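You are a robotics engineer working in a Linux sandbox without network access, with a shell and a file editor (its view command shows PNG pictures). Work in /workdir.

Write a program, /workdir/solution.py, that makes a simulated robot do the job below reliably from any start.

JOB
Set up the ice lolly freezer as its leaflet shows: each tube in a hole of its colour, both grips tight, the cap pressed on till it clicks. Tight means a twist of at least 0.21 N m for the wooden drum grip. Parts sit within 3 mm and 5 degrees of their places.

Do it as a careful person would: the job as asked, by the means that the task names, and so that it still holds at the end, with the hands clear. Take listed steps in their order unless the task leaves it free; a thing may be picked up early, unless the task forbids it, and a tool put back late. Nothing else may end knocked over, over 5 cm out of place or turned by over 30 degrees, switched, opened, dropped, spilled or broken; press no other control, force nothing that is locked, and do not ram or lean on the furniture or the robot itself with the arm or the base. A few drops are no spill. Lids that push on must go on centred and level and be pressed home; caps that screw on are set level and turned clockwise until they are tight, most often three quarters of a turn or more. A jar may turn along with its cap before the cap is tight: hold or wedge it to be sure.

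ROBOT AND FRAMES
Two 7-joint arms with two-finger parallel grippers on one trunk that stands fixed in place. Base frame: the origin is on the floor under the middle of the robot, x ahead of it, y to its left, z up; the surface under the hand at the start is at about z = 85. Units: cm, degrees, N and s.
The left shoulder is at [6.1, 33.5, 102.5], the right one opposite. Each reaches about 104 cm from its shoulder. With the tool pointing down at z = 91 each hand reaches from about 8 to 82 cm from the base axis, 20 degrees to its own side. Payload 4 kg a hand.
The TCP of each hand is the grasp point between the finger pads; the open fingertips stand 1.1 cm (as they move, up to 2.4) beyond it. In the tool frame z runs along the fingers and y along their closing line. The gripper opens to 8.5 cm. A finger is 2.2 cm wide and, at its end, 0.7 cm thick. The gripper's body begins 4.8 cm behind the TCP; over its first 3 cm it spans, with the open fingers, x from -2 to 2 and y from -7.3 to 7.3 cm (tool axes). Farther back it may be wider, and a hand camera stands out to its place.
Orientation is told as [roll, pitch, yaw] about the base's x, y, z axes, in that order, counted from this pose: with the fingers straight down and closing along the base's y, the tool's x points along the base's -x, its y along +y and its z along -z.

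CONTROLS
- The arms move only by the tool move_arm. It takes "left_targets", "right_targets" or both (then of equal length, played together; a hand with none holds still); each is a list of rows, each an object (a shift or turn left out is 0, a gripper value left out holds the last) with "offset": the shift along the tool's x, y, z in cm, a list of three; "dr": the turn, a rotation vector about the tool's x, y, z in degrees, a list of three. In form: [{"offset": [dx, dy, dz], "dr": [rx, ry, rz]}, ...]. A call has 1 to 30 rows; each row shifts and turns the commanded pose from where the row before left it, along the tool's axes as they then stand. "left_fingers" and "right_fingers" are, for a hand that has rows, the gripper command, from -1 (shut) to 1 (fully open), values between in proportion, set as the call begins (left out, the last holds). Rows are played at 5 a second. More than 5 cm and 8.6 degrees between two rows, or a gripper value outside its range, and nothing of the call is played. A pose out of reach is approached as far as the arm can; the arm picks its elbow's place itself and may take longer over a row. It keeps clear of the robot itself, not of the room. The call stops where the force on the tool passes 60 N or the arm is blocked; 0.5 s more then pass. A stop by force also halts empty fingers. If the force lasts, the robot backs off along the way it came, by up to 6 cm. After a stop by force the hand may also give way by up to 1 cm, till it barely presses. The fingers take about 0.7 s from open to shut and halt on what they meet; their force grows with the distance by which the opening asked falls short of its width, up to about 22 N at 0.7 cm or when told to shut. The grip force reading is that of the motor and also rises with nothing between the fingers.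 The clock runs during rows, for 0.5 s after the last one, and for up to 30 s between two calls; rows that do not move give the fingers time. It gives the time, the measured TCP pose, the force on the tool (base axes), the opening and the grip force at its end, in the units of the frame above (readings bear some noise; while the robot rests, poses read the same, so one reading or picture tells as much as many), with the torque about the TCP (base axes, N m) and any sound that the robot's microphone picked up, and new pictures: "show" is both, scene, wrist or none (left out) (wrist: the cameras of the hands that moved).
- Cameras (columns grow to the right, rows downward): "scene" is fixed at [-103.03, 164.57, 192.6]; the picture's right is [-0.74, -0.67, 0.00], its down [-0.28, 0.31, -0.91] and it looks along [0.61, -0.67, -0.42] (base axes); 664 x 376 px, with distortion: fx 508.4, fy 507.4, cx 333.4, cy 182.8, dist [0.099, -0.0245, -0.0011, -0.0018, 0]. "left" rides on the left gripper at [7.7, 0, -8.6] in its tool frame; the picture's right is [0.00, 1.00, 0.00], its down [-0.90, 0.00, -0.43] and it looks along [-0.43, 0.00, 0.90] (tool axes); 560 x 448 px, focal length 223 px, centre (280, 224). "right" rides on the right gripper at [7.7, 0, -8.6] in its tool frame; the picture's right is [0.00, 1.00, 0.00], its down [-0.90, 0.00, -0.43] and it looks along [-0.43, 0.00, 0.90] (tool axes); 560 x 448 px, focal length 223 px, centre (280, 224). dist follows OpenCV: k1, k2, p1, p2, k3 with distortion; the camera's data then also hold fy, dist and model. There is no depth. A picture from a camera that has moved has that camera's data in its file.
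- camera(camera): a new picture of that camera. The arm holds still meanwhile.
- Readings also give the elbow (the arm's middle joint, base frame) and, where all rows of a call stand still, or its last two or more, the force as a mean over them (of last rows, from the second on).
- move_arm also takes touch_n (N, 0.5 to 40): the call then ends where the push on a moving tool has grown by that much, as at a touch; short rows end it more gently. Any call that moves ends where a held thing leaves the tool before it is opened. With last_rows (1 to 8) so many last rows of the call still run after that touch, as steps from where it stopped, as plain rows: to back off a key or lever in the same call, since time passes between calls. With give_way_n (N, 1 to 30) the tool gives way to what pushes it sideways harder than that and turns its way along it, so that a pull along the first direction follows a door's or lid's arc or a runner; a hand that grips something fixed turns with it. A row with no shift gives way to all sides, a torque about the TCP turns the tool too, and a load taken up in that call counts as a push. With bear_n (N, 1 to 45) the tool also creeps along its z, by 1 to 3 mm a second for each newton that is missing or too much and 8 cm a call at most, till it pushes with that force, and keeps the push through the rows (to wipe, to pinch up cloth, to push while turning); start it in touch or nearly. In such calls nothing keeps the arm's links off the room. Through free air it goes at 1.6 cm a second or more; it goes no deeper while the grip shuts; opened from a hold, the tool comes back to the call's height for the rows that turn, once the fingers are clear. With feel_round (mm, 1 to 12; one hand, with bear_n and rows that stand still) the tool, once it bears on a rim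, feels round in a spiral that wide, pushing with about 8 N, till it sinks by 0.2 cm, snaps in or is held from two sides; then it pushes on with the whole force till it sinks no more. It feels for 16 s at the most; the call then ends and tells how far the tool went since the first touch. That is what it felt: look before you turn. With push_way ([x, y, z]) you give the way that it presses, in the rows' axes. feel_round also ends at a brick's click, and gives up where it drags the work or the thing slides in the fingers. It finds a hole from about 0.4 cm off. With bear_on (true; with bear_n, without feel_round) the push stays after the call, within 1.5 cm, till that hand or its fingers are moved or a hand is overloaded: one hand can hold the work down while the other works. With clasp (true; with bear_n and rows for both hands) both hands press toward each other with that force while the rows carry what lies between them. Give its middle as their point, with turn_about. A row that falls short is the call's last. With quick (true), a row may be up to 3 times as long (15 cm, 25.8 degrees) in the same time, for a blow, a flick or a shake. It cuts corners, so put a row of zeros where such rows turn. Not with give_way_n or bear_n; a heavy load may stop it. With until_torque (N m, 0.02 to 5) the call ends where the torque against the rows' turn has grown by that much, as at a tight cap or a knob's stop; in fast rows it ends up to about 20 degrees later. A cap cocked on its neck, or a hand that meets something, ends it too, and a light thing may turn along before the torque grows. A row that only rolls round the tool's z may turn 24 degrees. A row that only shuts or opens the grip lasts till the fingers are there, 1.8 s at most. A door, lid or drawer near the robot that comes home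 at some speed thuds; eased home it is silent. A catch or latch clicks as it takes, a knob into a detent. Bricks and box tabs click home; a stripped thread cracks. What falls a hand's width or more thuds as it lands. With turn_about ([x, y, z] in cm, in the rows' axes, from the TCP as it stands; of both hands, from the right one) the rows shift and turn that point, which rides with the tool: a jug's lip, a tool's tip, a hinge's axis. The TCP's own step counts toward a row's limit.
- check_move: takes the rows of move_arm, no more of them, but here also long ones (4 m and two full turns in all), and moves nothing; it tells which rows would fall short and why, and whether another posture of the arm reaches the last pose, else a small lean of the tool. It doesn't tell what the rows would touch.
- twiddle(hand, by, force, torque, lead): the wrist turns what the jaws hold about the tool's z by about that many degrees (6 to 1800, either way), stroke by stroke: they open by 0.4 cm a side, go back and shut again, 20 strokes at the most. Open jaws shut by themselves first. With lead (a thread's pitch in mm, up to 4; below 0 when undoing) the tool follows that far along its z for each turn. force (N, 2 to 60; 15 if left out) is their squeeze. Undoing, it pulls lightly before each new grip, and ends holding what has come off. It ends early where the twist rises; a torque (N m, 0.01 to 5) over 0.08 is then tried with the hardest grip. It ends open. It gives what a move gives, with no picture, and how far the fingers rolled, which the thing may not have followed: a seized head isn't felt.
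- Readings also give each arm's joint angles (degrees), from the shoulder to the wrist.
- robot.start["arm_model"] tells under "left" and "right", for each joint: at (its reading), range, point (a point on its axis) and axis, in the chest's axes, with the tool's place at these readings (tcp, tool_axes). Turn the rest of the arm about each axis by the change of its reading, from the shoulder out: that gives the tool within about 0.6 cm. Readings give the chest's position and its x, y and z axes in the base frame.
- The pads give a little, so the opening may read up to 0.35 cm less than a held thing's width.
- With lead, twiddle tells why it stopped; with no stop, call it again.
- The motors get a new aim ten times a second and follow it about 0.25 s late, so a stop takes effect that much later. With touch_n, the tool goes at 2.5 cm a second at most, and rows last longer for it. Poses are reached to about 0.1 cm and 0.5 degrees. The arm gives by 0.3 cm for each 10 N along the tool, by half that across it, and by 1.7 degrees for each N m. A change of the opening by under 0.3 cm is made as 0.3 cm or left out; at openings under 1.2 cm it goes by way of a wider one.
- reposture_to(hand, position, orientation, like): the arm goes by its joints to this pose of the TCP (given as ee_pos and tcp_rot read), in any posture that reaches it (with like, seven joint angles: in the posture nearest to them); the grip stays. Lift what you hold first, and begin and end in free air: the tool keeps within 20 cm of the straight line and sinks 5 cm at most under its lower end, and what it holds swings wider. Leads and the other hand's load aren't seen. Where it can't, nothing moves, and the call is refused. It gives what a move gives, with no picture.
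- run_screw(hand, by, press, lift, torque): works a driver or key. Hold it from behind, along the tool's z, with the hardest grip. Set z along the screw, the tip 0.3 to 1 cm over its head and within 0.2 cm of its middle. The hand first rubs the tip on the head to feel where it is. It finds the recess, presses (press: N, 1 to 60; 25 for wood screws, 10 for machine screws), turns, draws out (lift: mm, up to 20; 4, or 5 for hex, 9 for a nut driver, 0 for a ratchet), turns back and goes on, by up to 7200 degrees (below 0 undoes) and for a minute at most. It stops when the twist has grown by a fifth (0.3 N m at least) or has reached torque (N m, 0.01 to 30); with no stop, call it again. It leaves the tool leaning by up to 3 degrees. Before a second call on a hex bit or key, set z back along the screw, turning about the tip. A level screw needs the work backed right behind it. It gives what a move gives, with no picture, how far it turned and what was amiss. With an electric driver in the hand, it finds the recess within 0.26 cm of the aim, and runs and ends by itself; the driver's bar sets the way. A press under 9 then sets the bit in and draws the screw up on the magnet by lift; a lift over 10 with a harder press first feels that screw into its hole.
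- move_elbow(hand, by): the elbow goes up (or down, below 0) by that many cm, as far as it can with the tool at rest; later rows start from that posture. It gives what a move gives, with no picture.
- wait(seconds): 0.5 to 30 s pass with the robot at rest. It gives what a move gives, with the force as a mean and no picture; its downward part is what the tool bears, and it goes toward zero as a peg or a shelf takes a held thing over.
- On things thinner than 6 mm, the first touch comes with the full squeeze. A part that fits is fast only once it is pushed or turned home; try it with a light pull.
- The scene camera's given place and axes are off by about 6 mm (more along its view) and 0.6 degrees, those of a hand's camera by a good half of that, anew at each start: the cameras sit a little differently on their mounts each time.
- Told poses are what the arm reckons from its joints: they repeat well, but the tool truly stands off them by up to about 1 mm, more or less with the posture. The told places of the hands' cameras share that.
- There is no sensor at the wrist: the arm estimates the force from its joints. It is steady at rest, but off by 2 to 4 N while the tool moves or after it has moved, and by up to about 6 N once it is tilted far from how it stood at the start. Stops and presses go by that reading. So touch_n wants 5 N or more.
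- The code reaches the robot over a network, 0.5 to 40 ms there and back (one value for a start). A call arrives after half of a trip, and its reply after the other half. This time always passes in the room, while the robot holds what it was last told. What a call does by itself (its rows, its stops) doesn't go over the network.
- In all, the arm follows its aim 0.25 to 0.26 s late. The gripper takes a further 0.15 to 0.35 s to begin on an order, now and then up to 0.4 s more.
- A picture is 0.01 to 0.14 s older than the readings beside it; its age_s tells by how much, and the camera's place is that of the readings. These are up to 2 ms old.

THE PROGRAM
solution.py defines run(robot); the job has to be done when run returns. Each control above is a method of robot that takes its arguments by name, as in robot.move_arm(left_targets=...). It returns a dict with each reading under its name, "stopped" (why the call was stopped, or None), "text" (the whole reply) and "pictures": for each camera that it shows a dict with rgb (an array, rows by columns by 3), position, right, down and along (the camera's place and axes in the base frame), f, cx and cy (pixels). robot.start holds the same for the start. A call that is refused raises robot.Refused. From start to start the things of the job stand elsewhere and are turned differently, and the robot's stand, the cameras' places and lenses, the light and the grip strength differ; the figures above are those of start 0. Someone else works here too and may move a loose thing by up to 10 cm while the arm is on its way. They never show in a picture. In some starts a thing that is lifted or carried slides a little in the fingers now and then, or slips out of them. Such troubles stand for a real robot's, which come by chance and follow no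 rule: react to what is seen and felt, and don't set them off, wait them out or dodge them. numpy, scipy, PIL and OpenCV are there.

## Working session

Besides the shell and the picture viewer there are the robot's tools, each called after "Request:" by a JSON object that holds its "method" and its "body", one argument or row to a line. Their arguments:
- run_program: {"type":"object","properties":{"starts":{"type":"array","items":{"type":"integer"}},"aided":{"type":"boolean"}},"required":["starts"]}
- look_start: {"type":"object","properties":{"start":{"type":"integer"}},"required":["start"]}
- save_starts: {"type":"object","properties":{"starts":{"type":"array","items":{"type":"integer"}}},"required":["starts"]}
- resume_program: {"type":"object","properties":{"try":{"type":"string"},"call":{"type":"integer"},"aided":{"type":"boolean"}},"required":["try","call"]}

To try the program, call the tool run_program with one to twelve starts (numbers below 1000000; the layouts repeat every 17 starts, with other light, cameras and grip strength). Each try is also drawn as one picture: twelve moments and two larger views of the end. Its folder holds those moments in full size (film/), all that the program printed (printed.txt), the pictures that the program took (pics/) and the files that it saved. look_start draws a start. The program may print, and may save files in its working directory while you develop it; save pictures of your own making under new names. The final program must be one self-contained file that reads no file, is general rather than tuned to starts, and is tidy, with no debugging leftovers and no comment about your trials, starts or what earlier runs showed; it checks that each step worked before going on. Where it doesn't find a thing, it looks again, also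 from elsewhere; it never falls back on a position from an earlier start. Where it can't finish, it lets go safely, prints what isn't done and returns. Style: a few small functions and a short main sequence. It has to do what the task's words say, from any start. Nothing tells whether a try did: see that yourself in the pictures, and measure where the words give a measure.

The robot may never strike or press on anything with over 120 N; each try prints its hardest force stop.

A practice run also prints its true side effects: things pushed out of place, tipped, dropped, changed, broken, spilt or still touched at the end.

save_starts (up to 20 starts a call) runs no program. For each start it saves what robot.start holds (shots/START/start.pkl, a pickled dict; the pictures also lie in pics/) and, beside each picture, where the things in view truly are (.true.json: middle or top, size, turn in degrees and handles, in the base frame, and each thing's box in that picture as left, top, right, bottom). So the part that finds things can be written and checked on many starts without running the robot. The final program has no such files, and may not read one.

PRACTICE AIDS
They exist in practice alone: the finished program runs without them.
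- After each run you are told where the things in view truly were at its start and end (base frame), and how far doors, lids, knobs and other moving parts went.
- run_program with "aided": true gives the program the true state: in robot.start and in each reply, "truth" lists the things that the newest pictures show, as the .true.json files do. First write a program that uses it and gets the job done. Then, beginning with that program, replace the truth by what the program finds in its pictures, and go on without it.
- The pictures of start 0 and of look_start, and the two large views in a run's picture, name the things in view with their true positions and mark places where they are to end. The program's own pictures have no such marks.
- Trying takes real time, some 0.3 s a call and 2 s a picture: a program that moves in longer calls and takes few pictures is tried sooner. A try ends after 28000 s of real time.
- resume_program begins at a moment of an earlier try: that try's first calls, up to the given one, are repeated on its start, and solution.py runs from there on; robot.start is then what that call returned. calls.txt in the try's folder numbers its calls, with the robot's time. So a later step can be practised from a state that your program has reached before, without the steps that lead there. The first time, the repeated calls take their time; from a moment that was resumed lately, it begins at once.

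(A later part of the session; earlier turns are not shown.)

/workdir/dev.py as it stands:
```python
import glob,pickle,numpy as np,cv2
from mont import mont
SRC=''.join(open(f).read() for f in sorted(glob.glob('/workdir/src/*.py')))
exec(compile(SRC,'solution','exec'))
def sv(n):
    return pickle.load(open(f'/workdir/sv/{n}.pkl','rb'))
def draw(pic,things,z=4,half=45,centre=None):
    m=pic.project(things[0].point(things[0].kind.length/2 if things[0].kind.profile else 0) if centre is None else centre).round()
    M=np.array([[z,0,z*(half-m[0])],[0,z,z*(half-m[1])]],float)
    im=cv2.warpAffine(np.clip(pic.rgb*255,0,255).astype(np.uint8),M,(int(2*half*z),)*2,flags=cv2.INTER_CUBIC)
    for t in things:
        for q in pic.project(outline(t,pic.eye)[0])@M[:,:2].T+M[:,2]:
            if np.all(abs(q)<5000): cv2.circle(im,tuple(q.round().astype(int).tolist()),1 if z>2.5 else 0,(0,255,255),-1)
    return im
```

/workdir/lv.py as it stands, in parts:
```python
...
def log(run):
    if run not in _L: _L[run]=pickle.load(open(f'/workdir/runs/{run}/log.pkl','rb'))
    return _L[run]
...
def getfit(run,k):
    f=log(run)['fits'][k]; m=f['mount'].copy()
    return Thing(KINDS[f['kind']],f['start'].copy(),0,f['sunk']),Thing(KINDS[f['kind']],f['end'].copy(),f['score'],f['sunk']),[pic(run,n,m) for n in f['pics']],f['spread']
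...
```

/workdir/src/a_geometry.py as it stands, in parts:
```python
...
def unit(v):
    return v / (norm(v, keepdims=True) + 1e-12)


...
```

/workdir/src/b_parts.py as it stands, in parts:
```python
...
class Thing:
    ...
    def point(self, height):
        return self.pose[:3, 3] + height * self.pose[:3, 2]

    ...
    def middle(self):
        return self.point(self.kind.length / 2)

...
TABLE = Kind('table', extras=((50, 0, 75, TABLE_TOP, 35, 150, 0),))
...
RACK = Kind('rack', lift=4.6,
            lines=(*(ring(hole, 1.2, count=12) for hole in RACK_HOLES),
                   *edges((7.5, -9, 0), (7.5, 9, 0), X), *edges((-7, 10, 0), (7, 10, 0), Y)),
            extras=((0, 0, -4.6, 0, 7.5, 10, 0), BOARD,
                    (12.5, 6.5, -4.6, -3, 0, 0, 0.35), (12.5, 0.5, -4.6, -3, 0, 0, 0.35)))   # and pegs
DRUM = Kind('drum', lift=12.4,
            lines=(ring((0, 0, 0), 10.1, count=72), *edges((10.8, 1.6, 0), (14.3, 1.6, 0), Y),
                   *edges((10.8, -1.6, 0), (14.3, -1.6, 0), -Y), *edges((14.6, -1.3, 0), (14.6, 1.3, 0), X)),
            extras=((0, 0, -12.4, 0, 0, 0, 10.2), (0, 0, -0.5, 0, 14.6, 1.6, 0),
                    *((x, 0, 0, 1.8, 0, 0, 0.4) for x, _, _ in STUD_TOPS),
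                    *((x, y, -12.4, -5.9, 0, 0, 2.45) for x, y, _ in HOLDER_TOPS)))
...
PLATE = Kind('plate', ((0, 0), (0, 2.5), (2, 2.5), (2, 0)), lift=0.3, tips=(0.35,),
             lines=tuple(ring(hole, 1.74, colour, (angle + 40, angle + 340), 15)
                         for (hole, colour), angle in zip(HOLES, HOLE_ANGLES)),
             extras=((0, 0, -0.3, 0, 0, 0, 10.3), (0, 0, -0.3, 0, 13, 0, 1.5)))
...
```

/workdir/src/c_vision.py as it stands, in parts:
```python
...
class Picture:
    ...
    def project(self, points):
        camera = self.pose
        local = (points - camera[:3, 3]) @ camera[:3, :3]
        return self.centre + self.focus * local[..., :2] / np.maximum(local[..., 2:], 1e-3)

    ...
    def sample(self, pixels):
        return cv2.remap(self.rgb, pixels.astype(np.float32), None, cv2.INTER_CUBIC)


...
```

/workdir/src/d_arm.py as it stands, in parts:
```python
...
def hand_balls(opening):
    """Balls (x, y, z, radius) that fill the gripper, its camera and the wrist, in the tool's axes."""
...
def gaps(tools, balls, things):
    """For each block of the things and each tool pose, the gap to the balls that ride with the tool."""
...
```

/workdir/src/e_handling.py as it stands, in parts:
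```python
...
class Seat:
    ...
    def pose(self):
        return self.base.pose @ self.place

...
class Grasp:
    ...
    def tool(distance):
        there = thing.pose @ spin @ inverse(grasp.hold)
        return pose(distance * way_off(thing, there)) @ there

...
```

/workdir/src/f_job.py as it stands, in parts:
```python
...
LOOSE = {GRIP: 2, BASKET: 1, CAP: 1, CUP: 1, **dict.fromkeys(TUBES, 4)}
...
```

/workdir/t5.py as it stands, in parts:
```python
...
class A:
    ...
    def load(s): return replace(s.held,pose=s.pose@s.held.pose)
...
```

Request:
{"method": "run_program", "body": {
  "starts": [35,36,38,40,41,42,43,44]
}}

```text
start 35: the program ran to its end; ended at 1389 s after 769 calls; force stops 0; side effects: none; picture: runs/018_start35/film.png
truly, at the start (base frame, cm): ice lolly drum middle [38.3, 20.5, 92.9], turned 14.0 degrees; tube plate middle [40.3, 50.6, 86.9], turned -89.0 degrees; red lolly tube middle [23.4, 1.8, 91.3], turned -89.0 degrees; green lolly tube middle [28.4, 1.9, 91.3], turned -89.0 degrees; orange lolly tube middle [33.4, 2.0, 91.3], turned -89.0 degrees; orange lolly tube middle [33.5, -3.0, 91.3], turned -89.0 degrees; green lolly tube middle [28.5, -3.1, 91.3], turned -89.0 degrees; red lolly tube middle [49.5, -10.4, 91.3], turned 75.0 degrees; red lolly tube middle [23.6, -8.2, 91.3], turned -89.0 degrees; green lolly tube middle [28.6, -8.1, 91.3], turned -89.0 degrees; orange lolly tube middle [26.9, -23.1, 86.3], turned -10.0 degrees; orange lolly tube middle [33.6, -13.0, 91.3], turned -89.0 degrees; green lolly tube middle [49.6, -15.7, 91.3], turned 168.0 degrees; red lolly tube middle [23.6, -13.2, 91.3], turned -89.0 degrees; salt basket middle [21.4, 67.8, 87.2], turned -6.0 degrees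; yellow stick cup middle [41.6, -12.4, 91.3], turned -89.0 degrees
truly, at the end (base frame, cm): ice lolly drum middle [38.3, 20.5, 92.9], turned 14.0 degrees; tube plate middle [38.2, 21.0, 99.4], turned -165.0 degrees; red lolly tube middle [32.1, 17.4, 95.6], turned 106.0 degrees; green lolly tube middle [42.0, 27.3, 95.6], turned 40.0 degrees; orange lolly tube middle [38.3, 13.6, 95.6], turned -34.0 degrees; orange lolly tube middle [41.8, 14.6, 95.6], turned -77.0 degrees; green lolly tube middle [44.5, 17.5, 95.6], turned 135.0 degrees; red lolly tube middle [44.6, 24.5, 95.6], turned 73.0 degrees; red lolly tube middle [30.9, 21.2, 95.6], turned 174.0 degrees; green lolly tube middle [34.5, 14.9, 95.6], turned 112.0 degrees; orange lolly tube middle [34.7, 27.4, 95.6], turned -91.0 degrees; orange lolly tube middle [38.4, 28.3, 95.6], turned 41.0 degrees; green lolly tube middle [32.0, 24.7, 95.6], turned 105.0 degrees; red lolly tube middle [45.4, 21.0, 95.6], turned -159.0 degrees; salt basket middle [38.4, 21.0, 98.4], turned 104.0 degrees; yellow stick cup middle [49.0, 14.6, 95.7], turned -143.0 degrees
                                                                                                                                                                                                                                                                                                                                                                                                                                                                                                                                                                                                                                                                                                                                                                                                                                                                                                                                                                                                                                                                                                                                                                                                                                                                                                           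                                                                                                                                                                                                                                                                                                                                                                                                                                                                                                                                                                                                                                                                                                                                                                                                                                                                                                                                                                                                                                                                                                                                                                                                                                                                             
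END 1388.6

start 36: the program ran to its end; ended at 1327 s after 715 calls; force stops 0; side effects: none; picture: runs/018_start36/film.png
truly, at the start (base frame, cm): ice lolly drum middle [34.9, 13.0, 92.9], turned -90.0 degrees; tube plate middle [41.8, 47.0, 86.9], turned 96.0 degrees; red lolly tube middle [23.0, -7.5, 91.3], turned -90.0 degrees; green lolly tube middle [28.0, -7.5, 91.3], turned -90.0 degrees; orange lolly tube middle [38.7, -7.7, 91.3], turned 58.0 degrees; orange lolly tube middle [37.0, -16.6, 91.3], turned 127.0 degrees; green lolly tube middle [16.8, -30.6, 86.1], turned -57.0 degrees; red lolly tube middle [23.0, -12.5, 91.3], turned -90.0 degrees; red lolly tube middle [23.0, -17.5, 91.3], turned -90.0 degrees; green lolly tube middle [28.0, -17.5, 91.3], turned -90.0 degrees; orange lolly tube middle [50.9, -18.7, 91.3], turned -90.0 degrees; orange lolly tube middle [37.2, -23.4, 91.3], turned -110.0 degrees; green lolly tube middle [28.9, -32.3, 86.3], turned 157.0 degrees; red lolly tube middle [23.0, -22.5, 91.3], turned -90.0 degrees; salt basket middle [23.7, 45.0, 89.6], turned -90.0 degrees; yellow stick cup middle [43.9, -24.2, 91.3], turned -9.0 degrees
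truly, at the end (base frame, cm): ice lolly drum middle [34.9, 13.0, 92.9], turned -90.0 degrees; tube plate middle [35.5, 13.0, 99.4], turned -90.0 degrees; red lolly tube middle [37.4, 20.0, 95.6], turned 1.0 degrees; green lolly tube middle [40.5, 7.8, 95.6], turned -88.0 degrees; orange lolly tube middle [42.4, 11.0, 95.6], turned 24.0 degrees; orange lolly tube middle [42.5, 14.9, 95.6], turned -173.0 degrees; green lolly tube middle [16.8, -30.6, 86.1], turned -57.0 degrees; red lolly tube middle [37.3, 6.1, 95.6], turned 93.0 degrees; red lolly tube middle [33.7, 5.9, 95.6], turned -94.0 degrees; green lolly tube middle [40.6, 18.3, 95.6], turned -96.0 degrees; orange lolly tube middle [28.5, 11.1, 95.6], turned -129.0 degrees; orange lolly tube middle [28.5, 15.1, 95.6], turned 152.0 degrees; green lolly tube middle [30.5, 18.2, 95.6], turned 136.0 degrees; red lolly tube middle [33.6, 20.2, 95.6], turned 28.0 degrees; salt basket middle [35.5, 13.0, 98.4], turned 35.0 degrees; yellow stick cup middle [26.6, 4.3, 95.7], turned -87.0 degrees
                                                                                                                                                                                                                                                                                                                                                                                                                                                                                                                                                                                                                                                                                                                                                                                                                                                                                                                                                                                                                                                                                                                                                                                                                                                                                                                                                                                     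                                                                                                                                                                                                                                                                                                                                                                                                                                                                                                                                                                                                                                                                                                                                                                                                                                                                                                                                                                                                                                                                                                                                                                                                   
END 1327.0

start 38: the program ran to its end; ended at 1284 s after 710 calls; force stops 0; side effects: none; picture: runs/018_start38/film.png
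truly, at the start (base frame, cm): ice lolly drum middle [34.9, 18.0, 92.9], turned -90.0 degrees; tube plate middle [40.5, 46.0, 86.9], turned -90.0 degrees; red lolly tube middle [38.4, -20.1, 91.3], turned -170.0 degrees; green lolly tube middle [28.0, -2.5, 91.3], turned -90.0 degrees; orange lolly tube middle [33.0, -2.5, 91.3], turned -90.0 degrees; orange lolly tube middle [33.0, -7.5, 91.3], turned -90.0 degrees; green lolly tube middle [39.3, -7.6, 91.3], turned 80.0 degrees; red lolly tube middle [23.0, -7.5, 91.3], turned -90.0 degrees; red lolly tube middle [23.0, -12.5, 91.3], turned -90.0 degrees; green lolly tube middle [28.0, -12.5, 91.3], turned -90.0 degrees; orange lolly tube middle [33.0, -12.5, 91.3], turned -90.0 degrees; orange lolly tube middle [48.6, -18.1, 91.3], turned 12.0 degrees; green lolly tube middle [30.7, -26.7, 86.3], turned -137.0 degrees; red lolly tube middle [23.0, -17.5, 91.3], turned -90.0 degrees; salt basket middle [23.7, 50.0, 89.6], turned -90.0 degrees; yellow stick cup middle [38.9, -13.9, 91.3], turned -41.0 degrees
truly, at the end (base frame, cm): ice lolly drum middle [34.9, 18.0, 92.9], turned -90.0 degrees; tube plate middle [35.5, 18.0, 99.4], turned 90.0 degrees; red lolly tube middle [33.7, 11.0, 95.6], turned -88.0 degrees; green lolly tube middle [40.6, 12.9, 95.6], turned -74.0 degrees; orange lolly tube middle [42.5, 16.2, 95.6], turned -133.0 degrees; orange lolly tube middle [42.5, 19.9, 95.6], turned -80.0 degrees; green lolly tube middle [30.5, 23.1, 95.6], turned -118.0 degrees; red lolly tube middle [37.4, 11.1, 95.6], turned 94.0 degrees; red lolly tube middle [33.6, 25.0, 95.6], turned -84.0 degrees; green lolly tube middle [40.7, 23.1, 95.6], turned 75.0 degrees; orange lolly tube middle [28.5, 19.8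, 95.6], turned 136.0 degrees; orange lolly tube middle [28.5, 16.1, 95.6], turned 150.0 degrees; green lolly tube middle [30.5, 12.8, 95.6], turned 166.0 degrees; salt basket middle [35.6, 18.0, 98.4], turned -143.0 degrees; yellow stick cup middle [26.6, 9.2, 95.7], turned -175.0 degrees; wooden drum grip middle [35.5, 31.0, 102.5], turned 86.0 degrees
                                                                                                                                                                                                                                                                                                                                                                                                                                                                                                                                                                                                                                                                                                                                                                                                                                                                                                                                                                                                                                                                                                                                                                                                                                                                                                                                                                                                                                                                                                                                                                                                                                                                                                                                                                                                                                                                                                                                                                                                                                                                                                                           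                                                                                                                                                                                                                                                                                                                                                                                                                                                             
END 1284.0

start 40: the program ran to its end; ended at 430 s after 249 calls; force stops 0; side effects: none; picture: runs/018_start40/film.png
truly, at the start (base frame, cm): ice lolly drum middle [39.9, 8.0, 92.9], turned -90.0 degrees; tube plate middle [45.5, 36.0, 86.9], turned -90.0 degrees; red lolly tube middle [42.7, -33.2, 90.5], turned 0.0 degrees; green lolly tube middle [33.0, -12.5, 91.3], turned -90.0 degrees; orange lolly tube middle [38.0, -12.5, 91.3], turned -90.0 degrees; orange lolly tube middle [38.0, -17.5, 91.3], turned -90.0 degrees; green lolly tube middle [33.0, -17.5, 91.3], turned -90.0 degrees; red lolly tube middle [28.0, -17.5, 91.3], turned -90.0 degrees; red lolly tube middle [28.0, -22.5, 91.3], turned -90.0 degrees; green lolly tube middle [33.0, -22.5, 91.3], turned -90.0 degrees; orange lolly tube middle [38.0, -22.5, 91.3], turned -90.0 degrees; orange lolly tube middle [37.9, -31.1, 91.3], turned -22.0 degrees; green lolly tube middle [33.0, -27.5, 91.3], turned -90.0 degrees; red lolly tube middle [28.2, -33.2, 90.5], turned -105.0 degrees; salt basket middle [28.7, 40.0, 89.6], turned -90.0 degrees; yellow stick cup middle [49.2, -28.7, 91.3], turned -13.0 degrees
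truly, at the end (base frame, cm): ice lolly drum middle [39.9, 8.0, 92.9], turned -90.0 degrees; tube plate middle [40.5, 8.1, 99.4], turned -90.0 degrees; red lolly tube middle [42.7, -33.2, 90.5], turned 0.0 degrees; green lolly tube middle [33.0, -12.5, 91.3], turned -90.0 degrees; orange lolly tube middle [38.0, -12.5, 91.3], turned -90.0 degrees; orange lolly tube middle [38.0, -17.5, 91.3], turned -90.0 degrees; green lolly tube middle [33.0, -17.5, 91.3], turned -90.0 degrees; red lolly tube middle [28.0, -17.5, 91.3], turned -90.0 degrees; red lolly tube middle [28.0, -22.5, 91.3], turned -90.0 degrees; green lolly tube middle [33.0, -22.5, 91.3], turned -90.0 degrees; orange lolly tube middle [38.0, -22.5, 91.3], turned -90.0 degrees; orange lolly tube middle [37.9, -31.1, 91.3], turned -22.0 degrees; green lolly tube middle [33.0, -27.5, 91.3], turned -90.0 degrees; red lolly tube middle [28.2, -33.2, 90.5], turned -105.0 degrees; salt basket middle [28.7, 40.0, 89.6], turned -90.0 degrees; yellow stick cup middle [49.2, -28.7, 91.3], turned -13.0 degrees
                                                                                                                                                                                                                                                                                                                                                                                                                                                                                                                                                                                                                                                                                                                                                                                                                                                                                                                                                                                                                                                                                                                                                                                                                                                                                                                                                                    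                                                                                                                                                                                                                                                                                                                                                                                                                                                                                                                                                                                                                                                                                                                                                                                                                                                                                                                                                                                                                                                                                                                                                                                                                     
END 430.4

start 41: the program ran to its end; ended at 1437 s after 789 calls; force stops 0; side effects: none; picture: runs/018_start41/film.png
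truly, at the start (base frame, cm): ice lolly drum middle [34.9, 18.0, 92.9], turned -90.0 degrees; tube plate middle [40.5, 46.0, 86.9], turned -90.0 degrees; red lolly tube middle [23.0, -2.5, 91.3], turned -90.0 degrees; green lolly tube middle [28.0, -2.5, 91.3], turned -90.0 degrees; orange lolly tube middle [36.6, -1.5, 91.3], turned -168.0 degrees; orange lolly tube middle [33.0, -7.5, 91.3], turned -90.0 degrees; green lolly tube middle [28.0, -7.5, 91.3], turned -90.0 degrees; red lolly tube middle [23.0, -7.5, 91.3], turned -90.0 degrees; red lolly tube middle [23.0, -12.5, 91.3], turned -90.0 degrees; green lolly tube middle [41.8, -19.6, 91.3], turned 61.0 degrees; orange lolly tube middle [33.0, -12.5, 91.3], turned -90.0 degrees; orange lolly tube middle [36.3, -27.5, 86.3], turned -3.0 degrees; green lolly tube middle [27.5, -27.5, 86.3], turned 177.0 degrees; red lolly tube middle [23.0, -17.5, 91.3], turned -90.0 degrees; salt basket middle [24.8, 56.2, 89.6], turned 91.0 degrees; yellow stick cup middle [50.8, -12.3, 91.3], turned 172.0 degrees
truly, at the end (base frame, cm): ice lolly drum middle [34.9, 18.0, 92.9], turned -90.0 degrees; tube plate middle [35.6, 18.0, 99.4], turned 90.0 degrees; red lolly tube middle [33.6, 25.0, 95.6], turned -60.0 degrees; green lolly tube middle [40.6, 12.7, 95.6], turned -157.0 degrees; orange lolly tube middle [36.6, -1.5, 91.3], turned -168.0 degrees; orange lolly tube middle [42.5, 15.9, 95.6], turned -124.0 degrees; green lolly tube middle [41.0, 23.1, 95.6], turned 89.0 degrees; red lolly tube middle [23.0, -7.4, 91.3], turned -90.0 degrees; red lolly tube middle [37.5, 11.1, 95.6], turned 88.0 degrees; green lolly tube middle [30.6, 23.2, 95.6], turned 121.0 degrees; orange lolly tube middle [42.7, 19.8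, 95.6], turned 4.0 degrees; orange lolly tube middle [28.6, 16.3, 95.6], turned 12.0 degrees; green lolly tube middle [30.6, 12.9, 95.6], turned 122.0 degrees; red lolly tube middle [37.6, 24.9, 95.6], turned -15.0 degrees; salt basket middle [35.7, 17.9, 98.4], turned 14.0 degrees; yellow stick cup middle [26.7, 9.2, 95.7], turned 80.0 degrees
                                                                                                                                                                                                                                                                                                                                                                                                                                                                                                                                                                                                                                                                                                                                                                                                                                                                                                                                                                                                                                                                                                                                                                                                                                                                                                                                                                                                                                                                                                                                                                                                                                                                                                                                                                                                                                                                                                                                                                                                                                                                                                                                    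                                                                                                                                                                                                                                                                                                                                                                                                                                                    
END 1436.7

start 42: the program ran to its end; ended at 441 s after 251 calls; force stops 0; side effects: none; picture: runs/018_start42/film.png
truly, at the start (base frame, cm): ice lolly drum middle [39.9, 8.0, 92.9], turned -90.0 degrees; tube plate middle [45.5, 36.0, 86.9], turned -90.0 degrees; red lolly tube middle [28.0, -12.5, 91.3], turned -90.0 degrees; green lolly tube middle [51.3, -26.2, 91.3], turned 59.0 degrees; orange lolly tube middle [38.0, -12.5, 91.3], turned -90.0 degrees; orange lolly tube middle [38.0, -17.5, 91.3], turned -90.0 degrees; green lolly tube middle [33.0, -17.5, 91.3], turned -90.0 degrees; red lolly tube middle [28.0, -17.5, 91.3], turned -90.0 degrees; red lolly tube middle [28.0, -22.5, 91.3], turned -90.0 degrees; green lolly tube middle [43.5, -18.4, 91.3], turned -123.0 degrees; orange lolly tube middle [33.3, -37.2, 86.3], turned 18.0 degrees; orange lolly tube middle [39.5, -33.2, 90.5], turned 178.0 degrees; green lolly tube middle [33.0, -27.5, 91.3], turned -90.0 degrees; red lolly tube middle [28.0, -27.5, 91.3], turned -90.0 degrees; salt basket middle [27.0, 47.6, 89.6], turned -178.0 degrees; yellow stick cup middle [44.8, -24.0, 91.3], turned 0.0 degrees
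truly, at the end (base frame, cm): ice lolly drum middle [39.9, 8.0, 92.9], turned -90.0 degrees; tube plate middle [40.5, 8.0, 99.4], turned 89.0 degrees; red lolly tube middle [28.0, -12.5, 91.3], turned -90.0 degrees; green lolly tube middle [51.3, -26.2, 91.3], turned 59.0 degrees; orange lolly tube middle [38.0, -12.5, 91.3], turned -90.0 degrees; orange lolly tube middle [38.0, -17.5, 91.3], turned -90.0 degrees; green lolly tube middle [33.0, -17.5, 91.3], turned -90.0 degrees; red lolly tube middle [28.0, -17.5, 91.3], turned -90.0 degrees; red lolly tube middle [28.0, -22.5, 91.3], turned -90.0 degrees; green lolly tube middle [43.5, -18.4, 91.3], turned -123.0 degrees; orange lolly tube middle [33.3, -37.2, 86.3], turned 18.0 degrees; orange lolly tube middle [39.5, -33.2, 90.5], turned 178.0 degrees; green lolly tube middle [33.0, -27.5, 91.3], turned -90.0 degrees; red lolly tube middle [28.0, -27.5, 91.3], turned -90.0 degrees; salt basket middle [27.0, 47.6, 89.6], turned -178.0 degrees; yellow stick cup middle [44.8, -24.0, 91.3], turned 0.0 degrees
                                                                                                                                                                                                                                                                                                                                                                                                                                                                                                                                                                                                                                                                                                                                                                                                                                                                                                                                                                                                                                                                                                                                                                                                                                                                                                                                                                      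                                                                                                                                                                                                                                                                                                                                                                                                                                                                                                                                                                                                                                                                                                                                                                                                                                                                                                                                                                                                                                                                                                                                                                                                                   
END 440.8

start 43: the program ran to its end; ended at 1393 s after 681 calls; force stops 0; side effects: none; picture: runs/018_start43/film.png
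truly, at the start (base frame, cm): ice lolly drum middle [34.9, 28.0, 92.9], turned -90.0 degrees; tube plate middle [40.5, 56.0, 86.9], turned -90.0 degrees; red lolly tube middle [23.0, 7.5, 91.3], turned -90.0 degrees; green lolly tube middle [37.6, -1.9, 91.3], turned -90.0 degrees; orange lolly tube middle [33.0, 7.5, 91.3], turned -90.0 degrees; orange lolly tube middle [33.0, 2.5, 91.3], turned -90.0 degrees; green lolly tube middle [28.0, 2.5, 91.3], turned -90.0 degrees; red lolly tube middle [46.0, -11.0, 91.3], turned -167.0 degrees; red lolly tube middle [47.4, -4.2, 91.3], turned -20.0 degrees; green lolly tube middle [28.0, -2.5, 91.3], turned -90.0 degrees; orange lolly tube middle [38.9, 2.8, 91.3], turned 159.0 degrees; orange lolly tube middle [38.7, -17.5, 86.3], turned -16.0 degrees; green lolly tube middle [28.0, -7.5, 91.3], turned -90.0 degrees; red lolly tube middle [27.5, -13.2, 90.5], turned -61.0 degrees; salt basket middle [20.7, 66.8, 89.6], turned -95.0 degrees; yellow stick cup middle [41.0, -7.0, 91.3], turned -90.0 degrees
truly, at the end (base frame, cm): ice lolly drum middle [34.9, 28.0, 92.9], turned -90.0 degrees; tube plate middle [35.5, 28.1, 99.5], turned 89.0 degrees; red lolly tube middle [23.0, 7.5, 91.3], turned -90.0 degrees; green lolly tube middle [37.6, -1.9, 91.3], turned -90.0 degrees; orange lolly tube middle [33.0, 7.5, 91.3], turned -90.0 degrees; orange lolly tube middle [33.0, 2.5, 91.3], turned -90.0 degrees; green lolly tube middle [28.0, 2.5, 91.3], turned -90.0 degrees; red lolly tube middle [46.0, -11.0, 91.3], turned -167.0 degrees; red lolly tube middle [47.4, -4.2, 91.3], turned -20.0 degrees; green lolly tube middle [28.0, -2.5, 91.3], turned -90.0 degrees; orange lolly tube middle [38.9, 2.8, 91.3], turned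 159.0 degrees; orange lolly tube middle [38.7, -17.5, 86.3], turned -16.0 degrees; green lolly tube middle [28.0, -7.5, 91.3], turned -90.0 degrees; red lolly tube middle [27.5, -13.2, 90.5], turned -61.0 degrees; salt basket middle [20.7, 66.8, 89.6], turned -95.0 degrees; yellow stick cup middle [41.0, -7.0, 91.3], turned -90.0 degrees
                                                                                                                                                                                                                                                                                                                                                                                                                                                                                                                                                                                                                                                                                                                                                                                                                                                                                                                                                                                                                                                                                                                                                                                                                                                                                                                                                                                                                                                                                                                                                                                                                                                                                                                                                                                                                                                                                                                                                                                                                                                                                                                                           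                                                                                                                                                                                                                                                                                                                                                                                                                                             
END 1393.0

start 44: the program ran to its end; ended at 1340 s after 714 calls; force stops 0; side effects: none; picture: runs/018_start44/film.png
truly, at the start (base frame, cm): ice lolly drum middle [34.9, 18.0, 92.9], turned -90.0 degrees; tube plate middle [40.5, 46.0, 86.9], turned -90.0 degrees; red lolly tube middle [23.4, -27.5, 86.3], turned -169.0 degrees; green lolly tube middle [28.0, -2.5, 91.3], turned -90.0 degrees; orange lolly tube middle [46.8, -12.5, 91.3], turned -88.0 degrees; orange lolly tube middle [49.6, -17.7, 91.3], turned -66.0 degrees; green lolly tube middle [28.0, -7.5, 91.3], turned -90.0 degrees; red lolly tube middle [36.8, -7.4, 91.3], turned 100.0 degrees; red lolly tube middle [23.0, -12.5, 91.3], turned -90.0 degrees; green lolly tube middle [28.0, -12.5, 91.3], turned -90.0 degrees; orange lolly tube middle [33.0, -12.5, 91.3], turned -90.0 degrees; orange lolly tube middle [33.0, -17.5, 91.3], turned -90.0 degrees; green lolly tube middle [37.5, -21.8, 91.3], turned -87.0 degrees; red lolly tube middle [23.0, -17.5, 91.3], turned -90.0 degrees; salt basket middle [25.8, 53.7, 89.6], turned 19.0 degrees; yellow stick cup middle [41.0, -17.0, 91.3], turned -90.0 degrees
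truly, at the end (base frame, cm): ice lolly drum middle [34.9, 18.0, 92.9], turned -90.0 degrees; tube plate middle [35.4, 18.1, 99.4], turned 90.0 degrees; red lolly tube middle [33.4, 11.2, 95.6], turned 45.0 degrees; green lolly tube middle [40.5, 12.9, 95.6], turned -164.0 degrees; orange lolly tube middle [28.4, 20.1, 95.6], turned 11.0 degrees; orange lolly tube middle [28.3, 16.3, 95.6], turned -104.0 degrees; green lolly tube middle [40.7, 23.2, 95.6], turned -13.0 degrees; red lolly tube middle [37.3, 11.1, 95.6], turned -26.0 degrees; red lolly tube middle [33.4, 25.2, 95.6], turned -75.0 degrees; green lolly tube middle [30.3, 23.3, 95.6], turned 86.0 degrees; orange lolly tube middle [42.3, 16.2, 95.6], turned -127.0 degrees; green lolly tube middle [30.3, 12.8, 95.6], turned 157.0 degrees; salt basket middle [35.4, 18.2, 98.4], turned -51.0 degrees; yellow stick cup middle [26.6, 9.2, 95.7], turned 116.0 degrees; wooden drum grip middle [35.5, 5.0, 102.5], turned 13.0 degrees; blue basket cap middle [35.4, 18.2, 101.8], turned 178.0 degrees
                                                                                                                                                                                                                                                                                                                                                                                                                                                                                                                                                                                                                                                                                                                                                                                                                                                                                                                                                                                                                                                                                                                                                                                                                                                                                                                                                                                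                                                                                                                                                                                                                                                                                                                                                                                                                                                                                                                                                                                                                                                                                                                                                                                                                                                                                                                                                                                                                                                                                                                                                                                                        
END 1340.5
```

```bash
cd /workdir; for s in 35 36 38 40 41 42 43 44; do echo "== $s: $(grep -hE 'Not done|is set up' runs/018_start$s/printed.txt | cut -c1-60) feels $(grep -c feel_round runs/018_start$s/printed.txt)"; grep -E 'Trouble|REFUSED|Error' runs/018_start$s/printed.txt | cut -c1-120 | uniq -c | head -8; done; grep -E "plan ->|install ->" runs/018_start36/printed.txt | grep green | cut -c1-150;  grep -E "plan ->|install ->" runs/018_start41/printed.txt | grep -E "red|orange" | cut -c1-110
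```

```text
== 35: The freezer is set up. feels 0
      1 Trouble: the cup is not in its place
== 36: The freezer is set up. feels 0
      1 Trouble: the green tube is not where it was
== 38: The freezer is set up. feels 0
== 40: Not done: finding the small parts, the far grip, tightening  feels 0
      6 Trouble: the hand fell short
== 41: The freezer is set up. feels 0
      1 Trouble: the red tube has left the fingers
      1 Trouble: the orange tube is not in its place
      1 Trouble: the fingers met something on the way to the orange tube
== 42: Not done: finding the small parts, the far grip, tightening  feels 0
      6 Trouble: the hand fell short
== 43: Not done: the near grip, tightening the near grip, the baske feels 1
      1 Trouble: the grip has left the fingers
      1 Trouble: the grip is not in its place
      1 Trouble: the fingers met something on the way to the grip
      1 Trouble: the grip is not in its place
      1 Trouble: the next part is not in sight and in reach
      1 Trouble: the grip is not in its place
      1 Trouble: the grip is not where it was
      1 Trouble: the grip is not in its place
== 44: The freezer is set up. feels 2
[937] plan -> left green tube [27.99 -7.48 91.3 ] ax[0. 0. 1.] s0.49 lean 0.0 foot [-0.   0.  11.4] spin 15 (0.6s)
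[977] install -> green tube [40.63  7.92 95.74] ax[ 0. -0.  1.] s0.81 (2.6s)
[977] plan -> left green tube [ 27.99 -17.46  91.3 ] ax[0. 0. 1.] s0.55 lean 0.0 foot [-0.   0.  11.4] spin 15 (0.4s)
[1014] install -> green tube [40.69 18.21 95.74] ax[ 0. -0.  1.] s0.76 (2.2s)
[1014] plan -> right green tube [ 28.89 -32.28  86.4 ] ax[-0.38 -0.93  0.03] s0.57 lean 90.0 foot [-5.5   0.    1.36] spin 180 (1.0s)
[1042] plan -> left green tube [ 38.15   0.01 118.23] ax[0.01 0.7  0.72] s0.00 lean 0.0 foot [-0.   0.  11.4] spin 135 (0.1s)
[1085] install -> green tube [30.37 18.26 95.79] ax[ 0. -0.  1.] s0.74 (3.2s)
[1085] plan -> right green tube [ 16.82 -30.58  86.49] ax[-0.83 -0.55  0.  ] s0.55 lean -120.0 foot [ 4.76  0.   -0.92] spin 0 (0.9s)
[1119] install -> green tube [30.34  7.91 95.77] ax[ 0. -0.  1.] s0.89 (1.5s)
[732] plan -> left red tube [ 23.04 -12.6   91.3 ] ax[0. 0. 1.] s0.48 lean 0.0 foot [-0.   0.  11.4] spin 90 (
[774] install -> red tube [37.51 10.92 95.72] ax[-0. -0.  1.] s0.73 (2.0s)
[774] plan -> left red tube [ 22.97 -17.58  91.3 ] ax[0. 0. 1.] s0.49 lean 0.0 foot [-0.   0.  11.4] spin 15 (
[815] install -> red tube [37.61 25.01 95.76] ax[-0. -0.  1.] s0.73 (2.5s)
[815] plan -> left red tube [23.02 -2.59 91.3 ] ax[0. 0. 1.] s0.49 lean -20.0 foot [ 3.37  0.   11.15] spin -3
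[851] install -> red tube [33.8  25.03 95.76] ax[-0. -0.  1.] s0.83 (2.0s)
[851] plan -> left red tube [23.   -7.58 91.3 ] ax[0. 0. 1.] s0.48 lean 10.0 foot [-1.68  0.   11.44] spin 15 
[883] install -> red tube [33.72 10.93 95.72] ax[-0. -0.  1.] s0.77 (0.9s)
[1055] plan -> left orange tube [33.02 -7.49 91.3 ] ax[0. 0. 1.] s0.41 lean 0.0 foot [-0.   0.  11.4] spin 90 
[1090] install -> orange tube [42.67 16.03 95.77] ax[-0. -0.  1.] s0.81 (2.0s)
[1090] plan -> left orange tube [ 33.03 -12.5   91.3 ] ax[0. 0. 1.] s0.44 lean 0.0 foot [-0.   0.  11.4] spin 
[1208] plan -> right orange tube [42.67 19.73 95.21] ax[-0. -0.  1.] s0.88 lean 30.0 foot [-4.99  0.   10.55] 
[1262] install -> orange tube [42.81 19.9  95.77] ax[-0. -0.  1.] s0.85 (1.2s)
[1262] plan -> left orange tube [36.58 -1.53 91.3 ] ax[0. 0. 1.] s0.53 lean 0.0 foot [-0.   0.  11.4] spin 105
[1303] install -> orange tube [28.61 19.9  95.73] ax[-0. -0.  1.] s0.87 (1.1s)
[1303] plan -> right orange tube [ 36.36 -27.54  86.45] ax[ 0.02 -1.    0.02] s0.57 lean -90.0 foot [5.5  0.  
[1327] plan -> left orange tube [ 37.99   0.35 117.71] ax[-0.01  0.7   0.71] s0.00 lean 0.0 foot [-0.   0.  11
[1374] install -> orange tube [28.6  16.14 95.73] ax[-0. -0.  1.] s0.82 (2.6s)
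```

```bash
cd /workdir; cat > sh.sh <<'E'
#!/bin/bash
# sh.sh RUN pattern before after [nth]
grep -v '^ *$' /workdir/runs/$1/printed.txt > /tmp/p.txt; N=$(grep -n -E "$2" /tmp/p.txt | sed -n "${5:-1}p" | cut -d: -f1)
sed -n "$((N-$3)),$((N+$4))p" /tmp/p.txt | sed -E "s/ F \[[^]]*\]//; s/stopped in row [0-9]+ \(.* hand\): the force.*/STOP/; s/ +/ /g" | cut -c1-${W:-165}; echo
E
chmod +x sh.sh; W=260 ./sh.sh 018_start40 "fell short" 3 3; ./sh.sh 018_start41 "orange tube is not in its" 13 0; ./sh.sh 018_start36 "not where it was" 5 0; ./sh.sh 018_start35 "cup is not in" 10 0; grep -h "fit#.* cup" runs/018_start3[568]/printed.txt runs/018_start4[14]/printed.txt | grep -E "pics \[[0-9]+, " | awk '{print $0}' | grep -oE "9[23]\.[0-9 ]*\] ax.* s0\.[0-9]+" | awk '{printf "%s ", $NF}'
```

```text
[143] l move_a 15 [ 35.1 56.04 119.98] w 6.15 q [-14 9 32 70 -5 103 44]
[144] r move_e 0 [ 34.99 -56.04 120.02] w 8.53 q [100 -11 131 70 8 103 33]
[148] r move_a 18 [ 38.37 -4.36 120.51] w 8.53 q [175 -28 96 63 32 106 -20] right hand out of reach, approached as far as the arm can: row 17 (row 17: joint 1 at its end (1 is at the shoulder); short by 2.7 cm and 2.0 degrees)
Trouble: the hand fell short
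[150] l move_a 1 {'left_fingers': 1.0} [ 35.18 56.04 119.95] w 8.53 q [-14 9 32 69 -5 103 44]
[150] r move_e 0 [ 38.36 -4.37 120.52] w 8.53 q [175 -28 96 63 32 106 -20]
[154] r move_a 16 [ 34.97 -56.05 120.09] w 8.53 q [ 86 -30 82 70 32 111 6]

[1118] l move_a 8 {'touch_n': 6} [ 42.62 19.74 101.65] w 2.29 q [20 14 0 96 1 71 54]
[1118] lower -> short -0.20 aside [-0.15 0.06] (0.0s)
[1119] l move_a 1 {'left_fingers': -0.2023529411764705} [ 42.62 19.74 101.66] w 3.37 q [20 14 0 96 1 71 54]
[1120] l move_a 2 [ 42.61 19.77 105.73] w 3.37 q [20 12 0 91 1 78 55]
[1122] l move_a 4 [ 42.82 19.69 113.25] w 3.37 q [20 11 0 78 1 92 54]
[1123] fit#98 orange tube [42.6 19.88 95.29] ax[-0. -0. 1.] s0.85 moved [-0.11 0.09 -0.49] [-0. -0. -0.] pics [118, 119]
[1123] seated -> False (0.0s)
[1126] l move_a 10 [ 34.99 19.77 114.67] w 3.37 q [ 26 1 2 87 0 92 -24]
[1130] l move_a 17 [ 46.58 13.22 114.68] w 3.37 q [ 37 20 18 65 -6 97 -141]
[1138] l move_a 30 [ 46.74 25.3 114.64] w 3.37 q [ 0 15 -15 72 4 94 85]
[1139] l move_a 3 [ 46.63 26.43 114.67] w 3.37 q [ -4 14 -18 72 4 94 107]
[1140] fit#99 orange tube [42.67 19.73 95.21] ax[-0. -0. 1.] s0.88 moved [-0.04 -0.08 -0.56] [-0. -0. 0.] pics [120, 121, 122]
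[1140] seated -> False (0.0s)
Trouble: the orange tube is not in its place

[1093] r move_a 1 {'right_fingers': -0.22352941176470587} [ 22.85 -26.59 98.86] w 3.27 q [ 24 11 -3 115 4 85 5]
[1094] fit#89 green tube [ 16.95 -30.43 86.25] ax[-0.83 -0.55 -0.01] s0.44 moved [ 0.13 0.15 -0.24] [ 0.4 -0.7 -0.2] pics [108]
[1095] r move_a 5 [ 19.32 -28.86 91.2 ] w 3.27 q [ 23 14 -3 129 5 66 4]
[1096] fit#90 green tube [ 16.81 -30.5 86.07] ax[-0.83 -0.55 -0.01] s0.26 moved [-0.13 -0.07 -0.18] [-0.2 0.2 -0.1] pics [108, 109]
[1098] r move_a 5 [ 23.01 -26.43 98.8 ] w 3.27 q [ 23 10 -4 115 4 84 5]
Trouble: the green tube is not where it was

[1224] fit#118 cup [48.92 14.7 93.29] ax[-0. -0. 1.] s0.24 moved [-0.1 0.09 -0.17] [-0. -0. 0.] pics [135, 136]
[1224] seated -> False (0.0s)
[1225] l move_e 0 [ 49.14 14.53 109.04] w 4.81 q [ 38 23 23 70 -8 90 -150]
[1229] l move_a 18 [ 41.32 14.54 110.14] w 4.81 q [ 27 12 -1 83 0 85 -28]
[1234] l move_a 16 [ 52.76 7.91 110.03] w 4.81 q [ 38 32 21 55 -11 96 -141]
[1235] l move_e 0 [ 52.75 7.95 110.05] w 4.81 q [ 38 32 21 55 -11 96 -141]
[1242] l move_a 30 [ 55.33 16.63 110.03] w 4.81 q [ 6 31 -25 57 13 94 78]
[1243] l move_a 6 [ 55.63 18.45 109.98] w 4.81 q [ -1 32 -35 58 18 94 122]
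[1244] fit#119 cup [48.88 14.86 92.51] ax[-0. -0. 1.] s0.51 moved [-0.13 0.25 -0.95] [-0. 0. -0.] pics [137, 138, 139]
[1244] seated -> False (0.0s)
Trouble: the cup is not in its place

s0.24 s0.51 s0.39 s0.46 s0.33 s0.34 s0.32 s0.36 
```

```bash
cd /workdir; ./sh.sh 018_start43 "grip has left" 7 0; grep -v '^ *$' runs/018_start43/printed.txt | awk '/grip has left/{f=1} f' | grep -E "Trouble|plan ->|^ +grip|fit#.* grip" | sed -E 's/ +/ /g' | cut -c1-140 | head -24
```

```text
[297] fit#21 grip [49.86 19.03 87.14] ax[-0.61 0.79 -0.01] s0.46 moved [-0.16 -0.08 -0.1 ] [-0.1 -0.1 0.3] pics [42]
[298] r move_a 5 [52.36 15.71 92.18] w 3.76 q [ 29 59 -14 42 -18 81 94]
[299] fit#22 grip [49.86 19. 87.13] ax[-0.62 0.79 -0.02] s0.40 moved [ 0. -0.03 -0.01] [-0.1 -0. 0.2] pics [42, 43]
[302] r move_a 9 {'touch_n': 8} [51.24 17.3 88.61] w 3.76 q [ 31 60 -14 45 -17 76 95]
[303] r move_a 1 {'right_fingers': -1.0} [51.25 17.3 88.61] w 2.76 q [ 31 60 -14 45 -17 76 95]
[304] r move_a 7 [53.65 14.28 95.5 ] w 0.0 q [ 28 58 -14 36 -17 87 94] stopped in row 5 (right hand): the held thing left the tool; the commanded pose is now the mea
[305] r move_a 3 [55.09 12.42 99.62] w 0.0 q [ 27 59 -14 27 -17 96 92]
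Trouble: the grip has left the fingers

Trouble: the grip has left the fingers
[329] fit#23 grip [ 35.63 40.91 103.09] ax[-0. -0. 1.] s0.05 moved [-0.02 -0.14 -0.04] [-0. -0. 0.] pics [44, 45, 46]
Trouble: the grip is not in its place
 grip [56.37 20.34 86.45] ax[-0.14 0.99 -0.02] s0.57
 grip [43.25 2.21 87.28] ax[-0.47 0.88 -0.02] s0.34
[432] plan -> right grip [56.37 20.34 86.45] ax[-0.14 0.99 -0.02] s0.57 lean 120.0 foot [-2.25 0. 0.46] spin 180 (1.0s)
[447] fit#26 grip [56.19 20.32 86.28] ax[-0.15 0.99 -0.02] s0.57 moved [-0.17 -0.02 -0.17] [-0.2 -0. 0.3] pics [60]
[449] fit#27 grip [56.18 20.28 86.23] ax[-0.15 0.99 -0.02] s0.55 moved [-0.01 -0.05 -0.05] [-0.2 -0. 0.2] pics [60, 61]
[458] plan -> left grip [ 38. -0.01 118.06] ax[-0.01 0.87 0.49] s0.00 lean 0.0 foot [-0. 0. 7.2] spin -90 (0.2s)
[464] fit#29 grip [ 38.1 -0.09 118.09] ax[-0.01 0.86 0.51] s0.50 moved [ 0.11 -0.08 0.02] [1.6 0. 0.1] pics [63]
[466] fit#30 grip [ 38.15 0.01 118.14] ax[-0.01 0.86 0.52] s0.48 moved [0.04 0.09 0.05] [ 0.3 -0. 0.1] pics [63, 64]
[496] fit#33 grip [ 35.59 40.95 103.18] ax[-0. -0. 1.] s0.46 moved [ 0.02 -0.11 0.07] [-0. 0. -0.] pics [66, 67]
[641] plan -> right grip [43.25 2.21 87.28] ax[-0.47 0.88 -0.02] s0.34 lean 105.0 foot [-2.51 0. 1.48] spin 180 (1.7s)
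[653] fit#36 grip [43.05 2.15 87.19] ax[-0.42 0.91 -0.02] s0.33 moved [-0.2 -0.05 -0.09] [-0.1 -0. -3.3] pics [69]
[656] fit#37 grip [43.02 2.11 87.1 ] ax[-0.41 0.91 -0.03] s0.35 moved [-0.03 -0.05 -0.09] [-0. -0. -0.1] pics [69, 70]
Trouble: the fingers met something on the way to the grip
[688] fit#38 grip [ 35.59 15.21 103.05] ax[-0. -0. 1.] s0.06 moved [ 0.06 0.14 -0.05] [-0. -0. 0.] pics [71, 72, 73]
Trouble: the grip is not in its place
 grip [43.02 2.11 87.1 ] ax[-0.41 0.91 -0.03] s0.34
[803] plan -> None (0.0s)
Trouble: the next part is not in sight and in reach
[825] fit#41 grip [ 35.61 15.25 103.06] ax[-0. -0. 1.] s0.05 moved [ 0.09 0.18 -0.05] [-0. 0. 0.] pics [87, 88, 89]
Trouble: the grip is not in its place
 grip [43.15 2.14 87.21] ax[-0.4 0.92 0.01] s0.35
```

```bash
cd /workdir; export OMP_NUM_THREADS=1; grep -E "^ +grip" runs/018_start43/printed.txt | head -3; grep -E "^ +grip" runs/016_start9/printed.txt | head -2; ./sh.sh 018_start43 "met something" 3 0; grep -h "move_e" runs/018_start38/printed.txt | sed -E 's/.* q //' | head -12 | tr '\n' ' '; python lv.py z=2 half=85 018_start43 36:0 37:1 018_start36 89:0 90:1
```

```text
        grip [47.63 58.3  89.59] ax[0. 0. 1.] s0.44
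        grip [47.45 54.84 88.48] ax[0. 0. 1.] s0.41
        grip [47.63 58.3  89.59] ax[0. 0. 1.] s0.44
        grip [47.75 55.   88.75] ax[0. 0. 1.] s0.45
        grip [47.88 58.43 89.89] ax[0. 0. 1.] s0.43
[656] fit#37 grip [43.02 2.11 87.1 ] ax[-0.41 0.91 -0.03] s0.35 moved [-0.03 -0.05 -0.09] [-0. -0. -0.1] pics [69, 70]
[658] r move_a 9 {'touch_n': 8} [44.49 0.59 89.87] w 3.8 q [ 20 46 -24 72 0 75 74] STOP
[660] r move_a 7 [ 48.48 -0.74 101.19] w 3.8 q [ 19 45 -24 52 0 96 74]
Trouble: the fingers met something on the way to the grip

[  3  13 -27  73   6  95 151] [ 18  -7 -29  92  -3  94 -46] [-6 -2 52 88  2 93 58] [-13  21  40  64 -14  99  49] [20  6 29 80 -3 94  9] [ 13  -4  32 103   2  80  -1] [  4  28  12  80   1  93 -68] [  29   26   27   89    9   77 -138] [-16  17  27  94 -28  81 -83] [ -3  -8 -24  92  -3  96   7] [   6    5  -37   80    3   96 -105] [  6  13 -20  70   4  97 152] 
```

View /workdir/v/a.png

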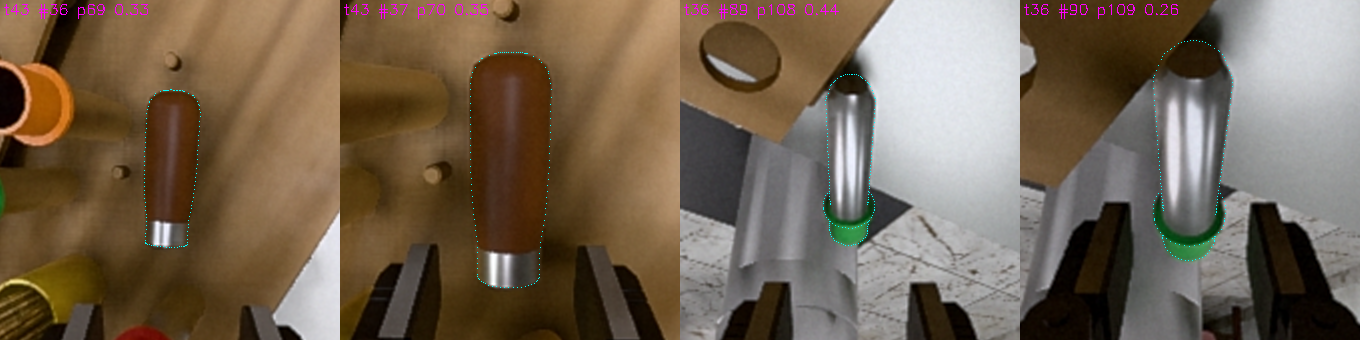

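```bash
cd /workdir; export OMP_NUM_THREADS=1; grep -E "^\[658\]" runs/018_start43/printed.txt | cut -c1-200; python - <<'E'
from lv import *
import glob
st=pickle.load(open('runs/018_start43/steps.pkl','rb'))[4]
K={k.name:k for k in [*LOOSE, DRUM, PLATE, RACK, TABLE]}
things=[Thing(K[k],p,s,u) for k,p,s,u in st['things']]
s,e,P,_=getfit('018_start43',37); tool=P[1].tool.copy(); tool[:3,3]=(44.49,0.59,89.87)
B=hand_balls(3.8)
for t in things:
    g=np.array([gaps(tool,b[None],[t]).min() for b in B])
    if g.min()<1.5: print(t.kind.name,t.middle.round(1),g.min().round(2),B[g.argmin()].round(1))
print(tool[:3,:3].round(2))
for d in sorted(glob.glob('runs/01[78]_*')):
    run=d[5:]; L=log(run)['fits']; out=[]
    for k,f in enumerate(L):
        if f['kind']=='grip' and not isinstance(f['spread'],str) and f['spread'][0]==1 and len(f['pics'])==1:
            s,e,P,_=getfit(run,k); p=P[0]
            pts=e.point(np.linspace(3,7,10)[:,None]); side=unit(np.cross(e.pose[:3,2],p.eye-e.middle))
            hsv=[np.median(cv2.cvtColor(p.sample(p.project(np.stack([pts+r*side,pts-r*side]))).clip(0,1),cv2.COLOR_RGB2HSV).reshape(-1,3),0) for r in (1.2,1.8)]
            out.append(f"{f['score']:.2f} h{hsv[0][0]:.0f} s{hsv[0][1]:.2f} v{hsv[0][2]:.2f}|h{hsv[1][0]:.0f} v{hsv[1][2]:.2f}")
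    if out: print(run[-2:],*out[:2],sep='   ')
E
```

```text
[658]     r move_a 9 {'touch_n': 8} [44.49  0.59 89.87] F [-1.2 -1.3  2.6] w 3.8 q [ 20  46 -24  72   0  75  74] stopped in row 9 (right hand): the force on the tool changed by as much as was asked; t
red tube [47.4 -4.1 91.3] 0.61 [ 0.  -1.8 -7.   2.1]
grip [43.3  2.2 87.3] 0.29 [-0.8  2.2  1.9  0.4]
rack [28.   0.1 90.4] 1.13 [-0.8  2.2  1.9  0.4]
[[-0.35  0.88 -0.32]
 [ 0.91  0.4   0.11]
 [ 0.22 -0.26 -0.94]]
34   0.37 h29 s0.87 v0.37|h33 v0.52   0.46 h30 s0.86 v0.34|h33 v0.50
37   0.50 h28 s0.81 v0.46|h31 v0.63   0.61 h25 s0.74 v0.43|h33 v0.73
39   0.47 h29 s0.95 v0.28|h33 v0.37   0.44 h28 s0.84 v0.41|h29 v0.61
35   0.52 h29 s0.84 v0.39|h29 v0.96   0.46 h28 s0.84 v0.39|h30 v0.58
36   0.44 h29 s0.90 v0.27|h33 v0.45   0.40 h28 s0.89 v0.31|h32 v0.42
38   0.49 h28 s0.86 v0.30|h31 v0.41   0.42 h28 s0.94 v0.24|h32 v0.36
41   0.45 h28 s0.77 v0.38|h29 v0.82   0.56 h28 s0.80 v0.41|h31 v0.61
43   0.46 h28 s0.80 v0.41|h31 v0.53   0.57 h26 s0.67 v0.38|h213 v0.99
44   0.51 h28 s0.82 v0.38|h32 v0.60   0.44 h29 s0.85 v0.38|h31 v0.59
```

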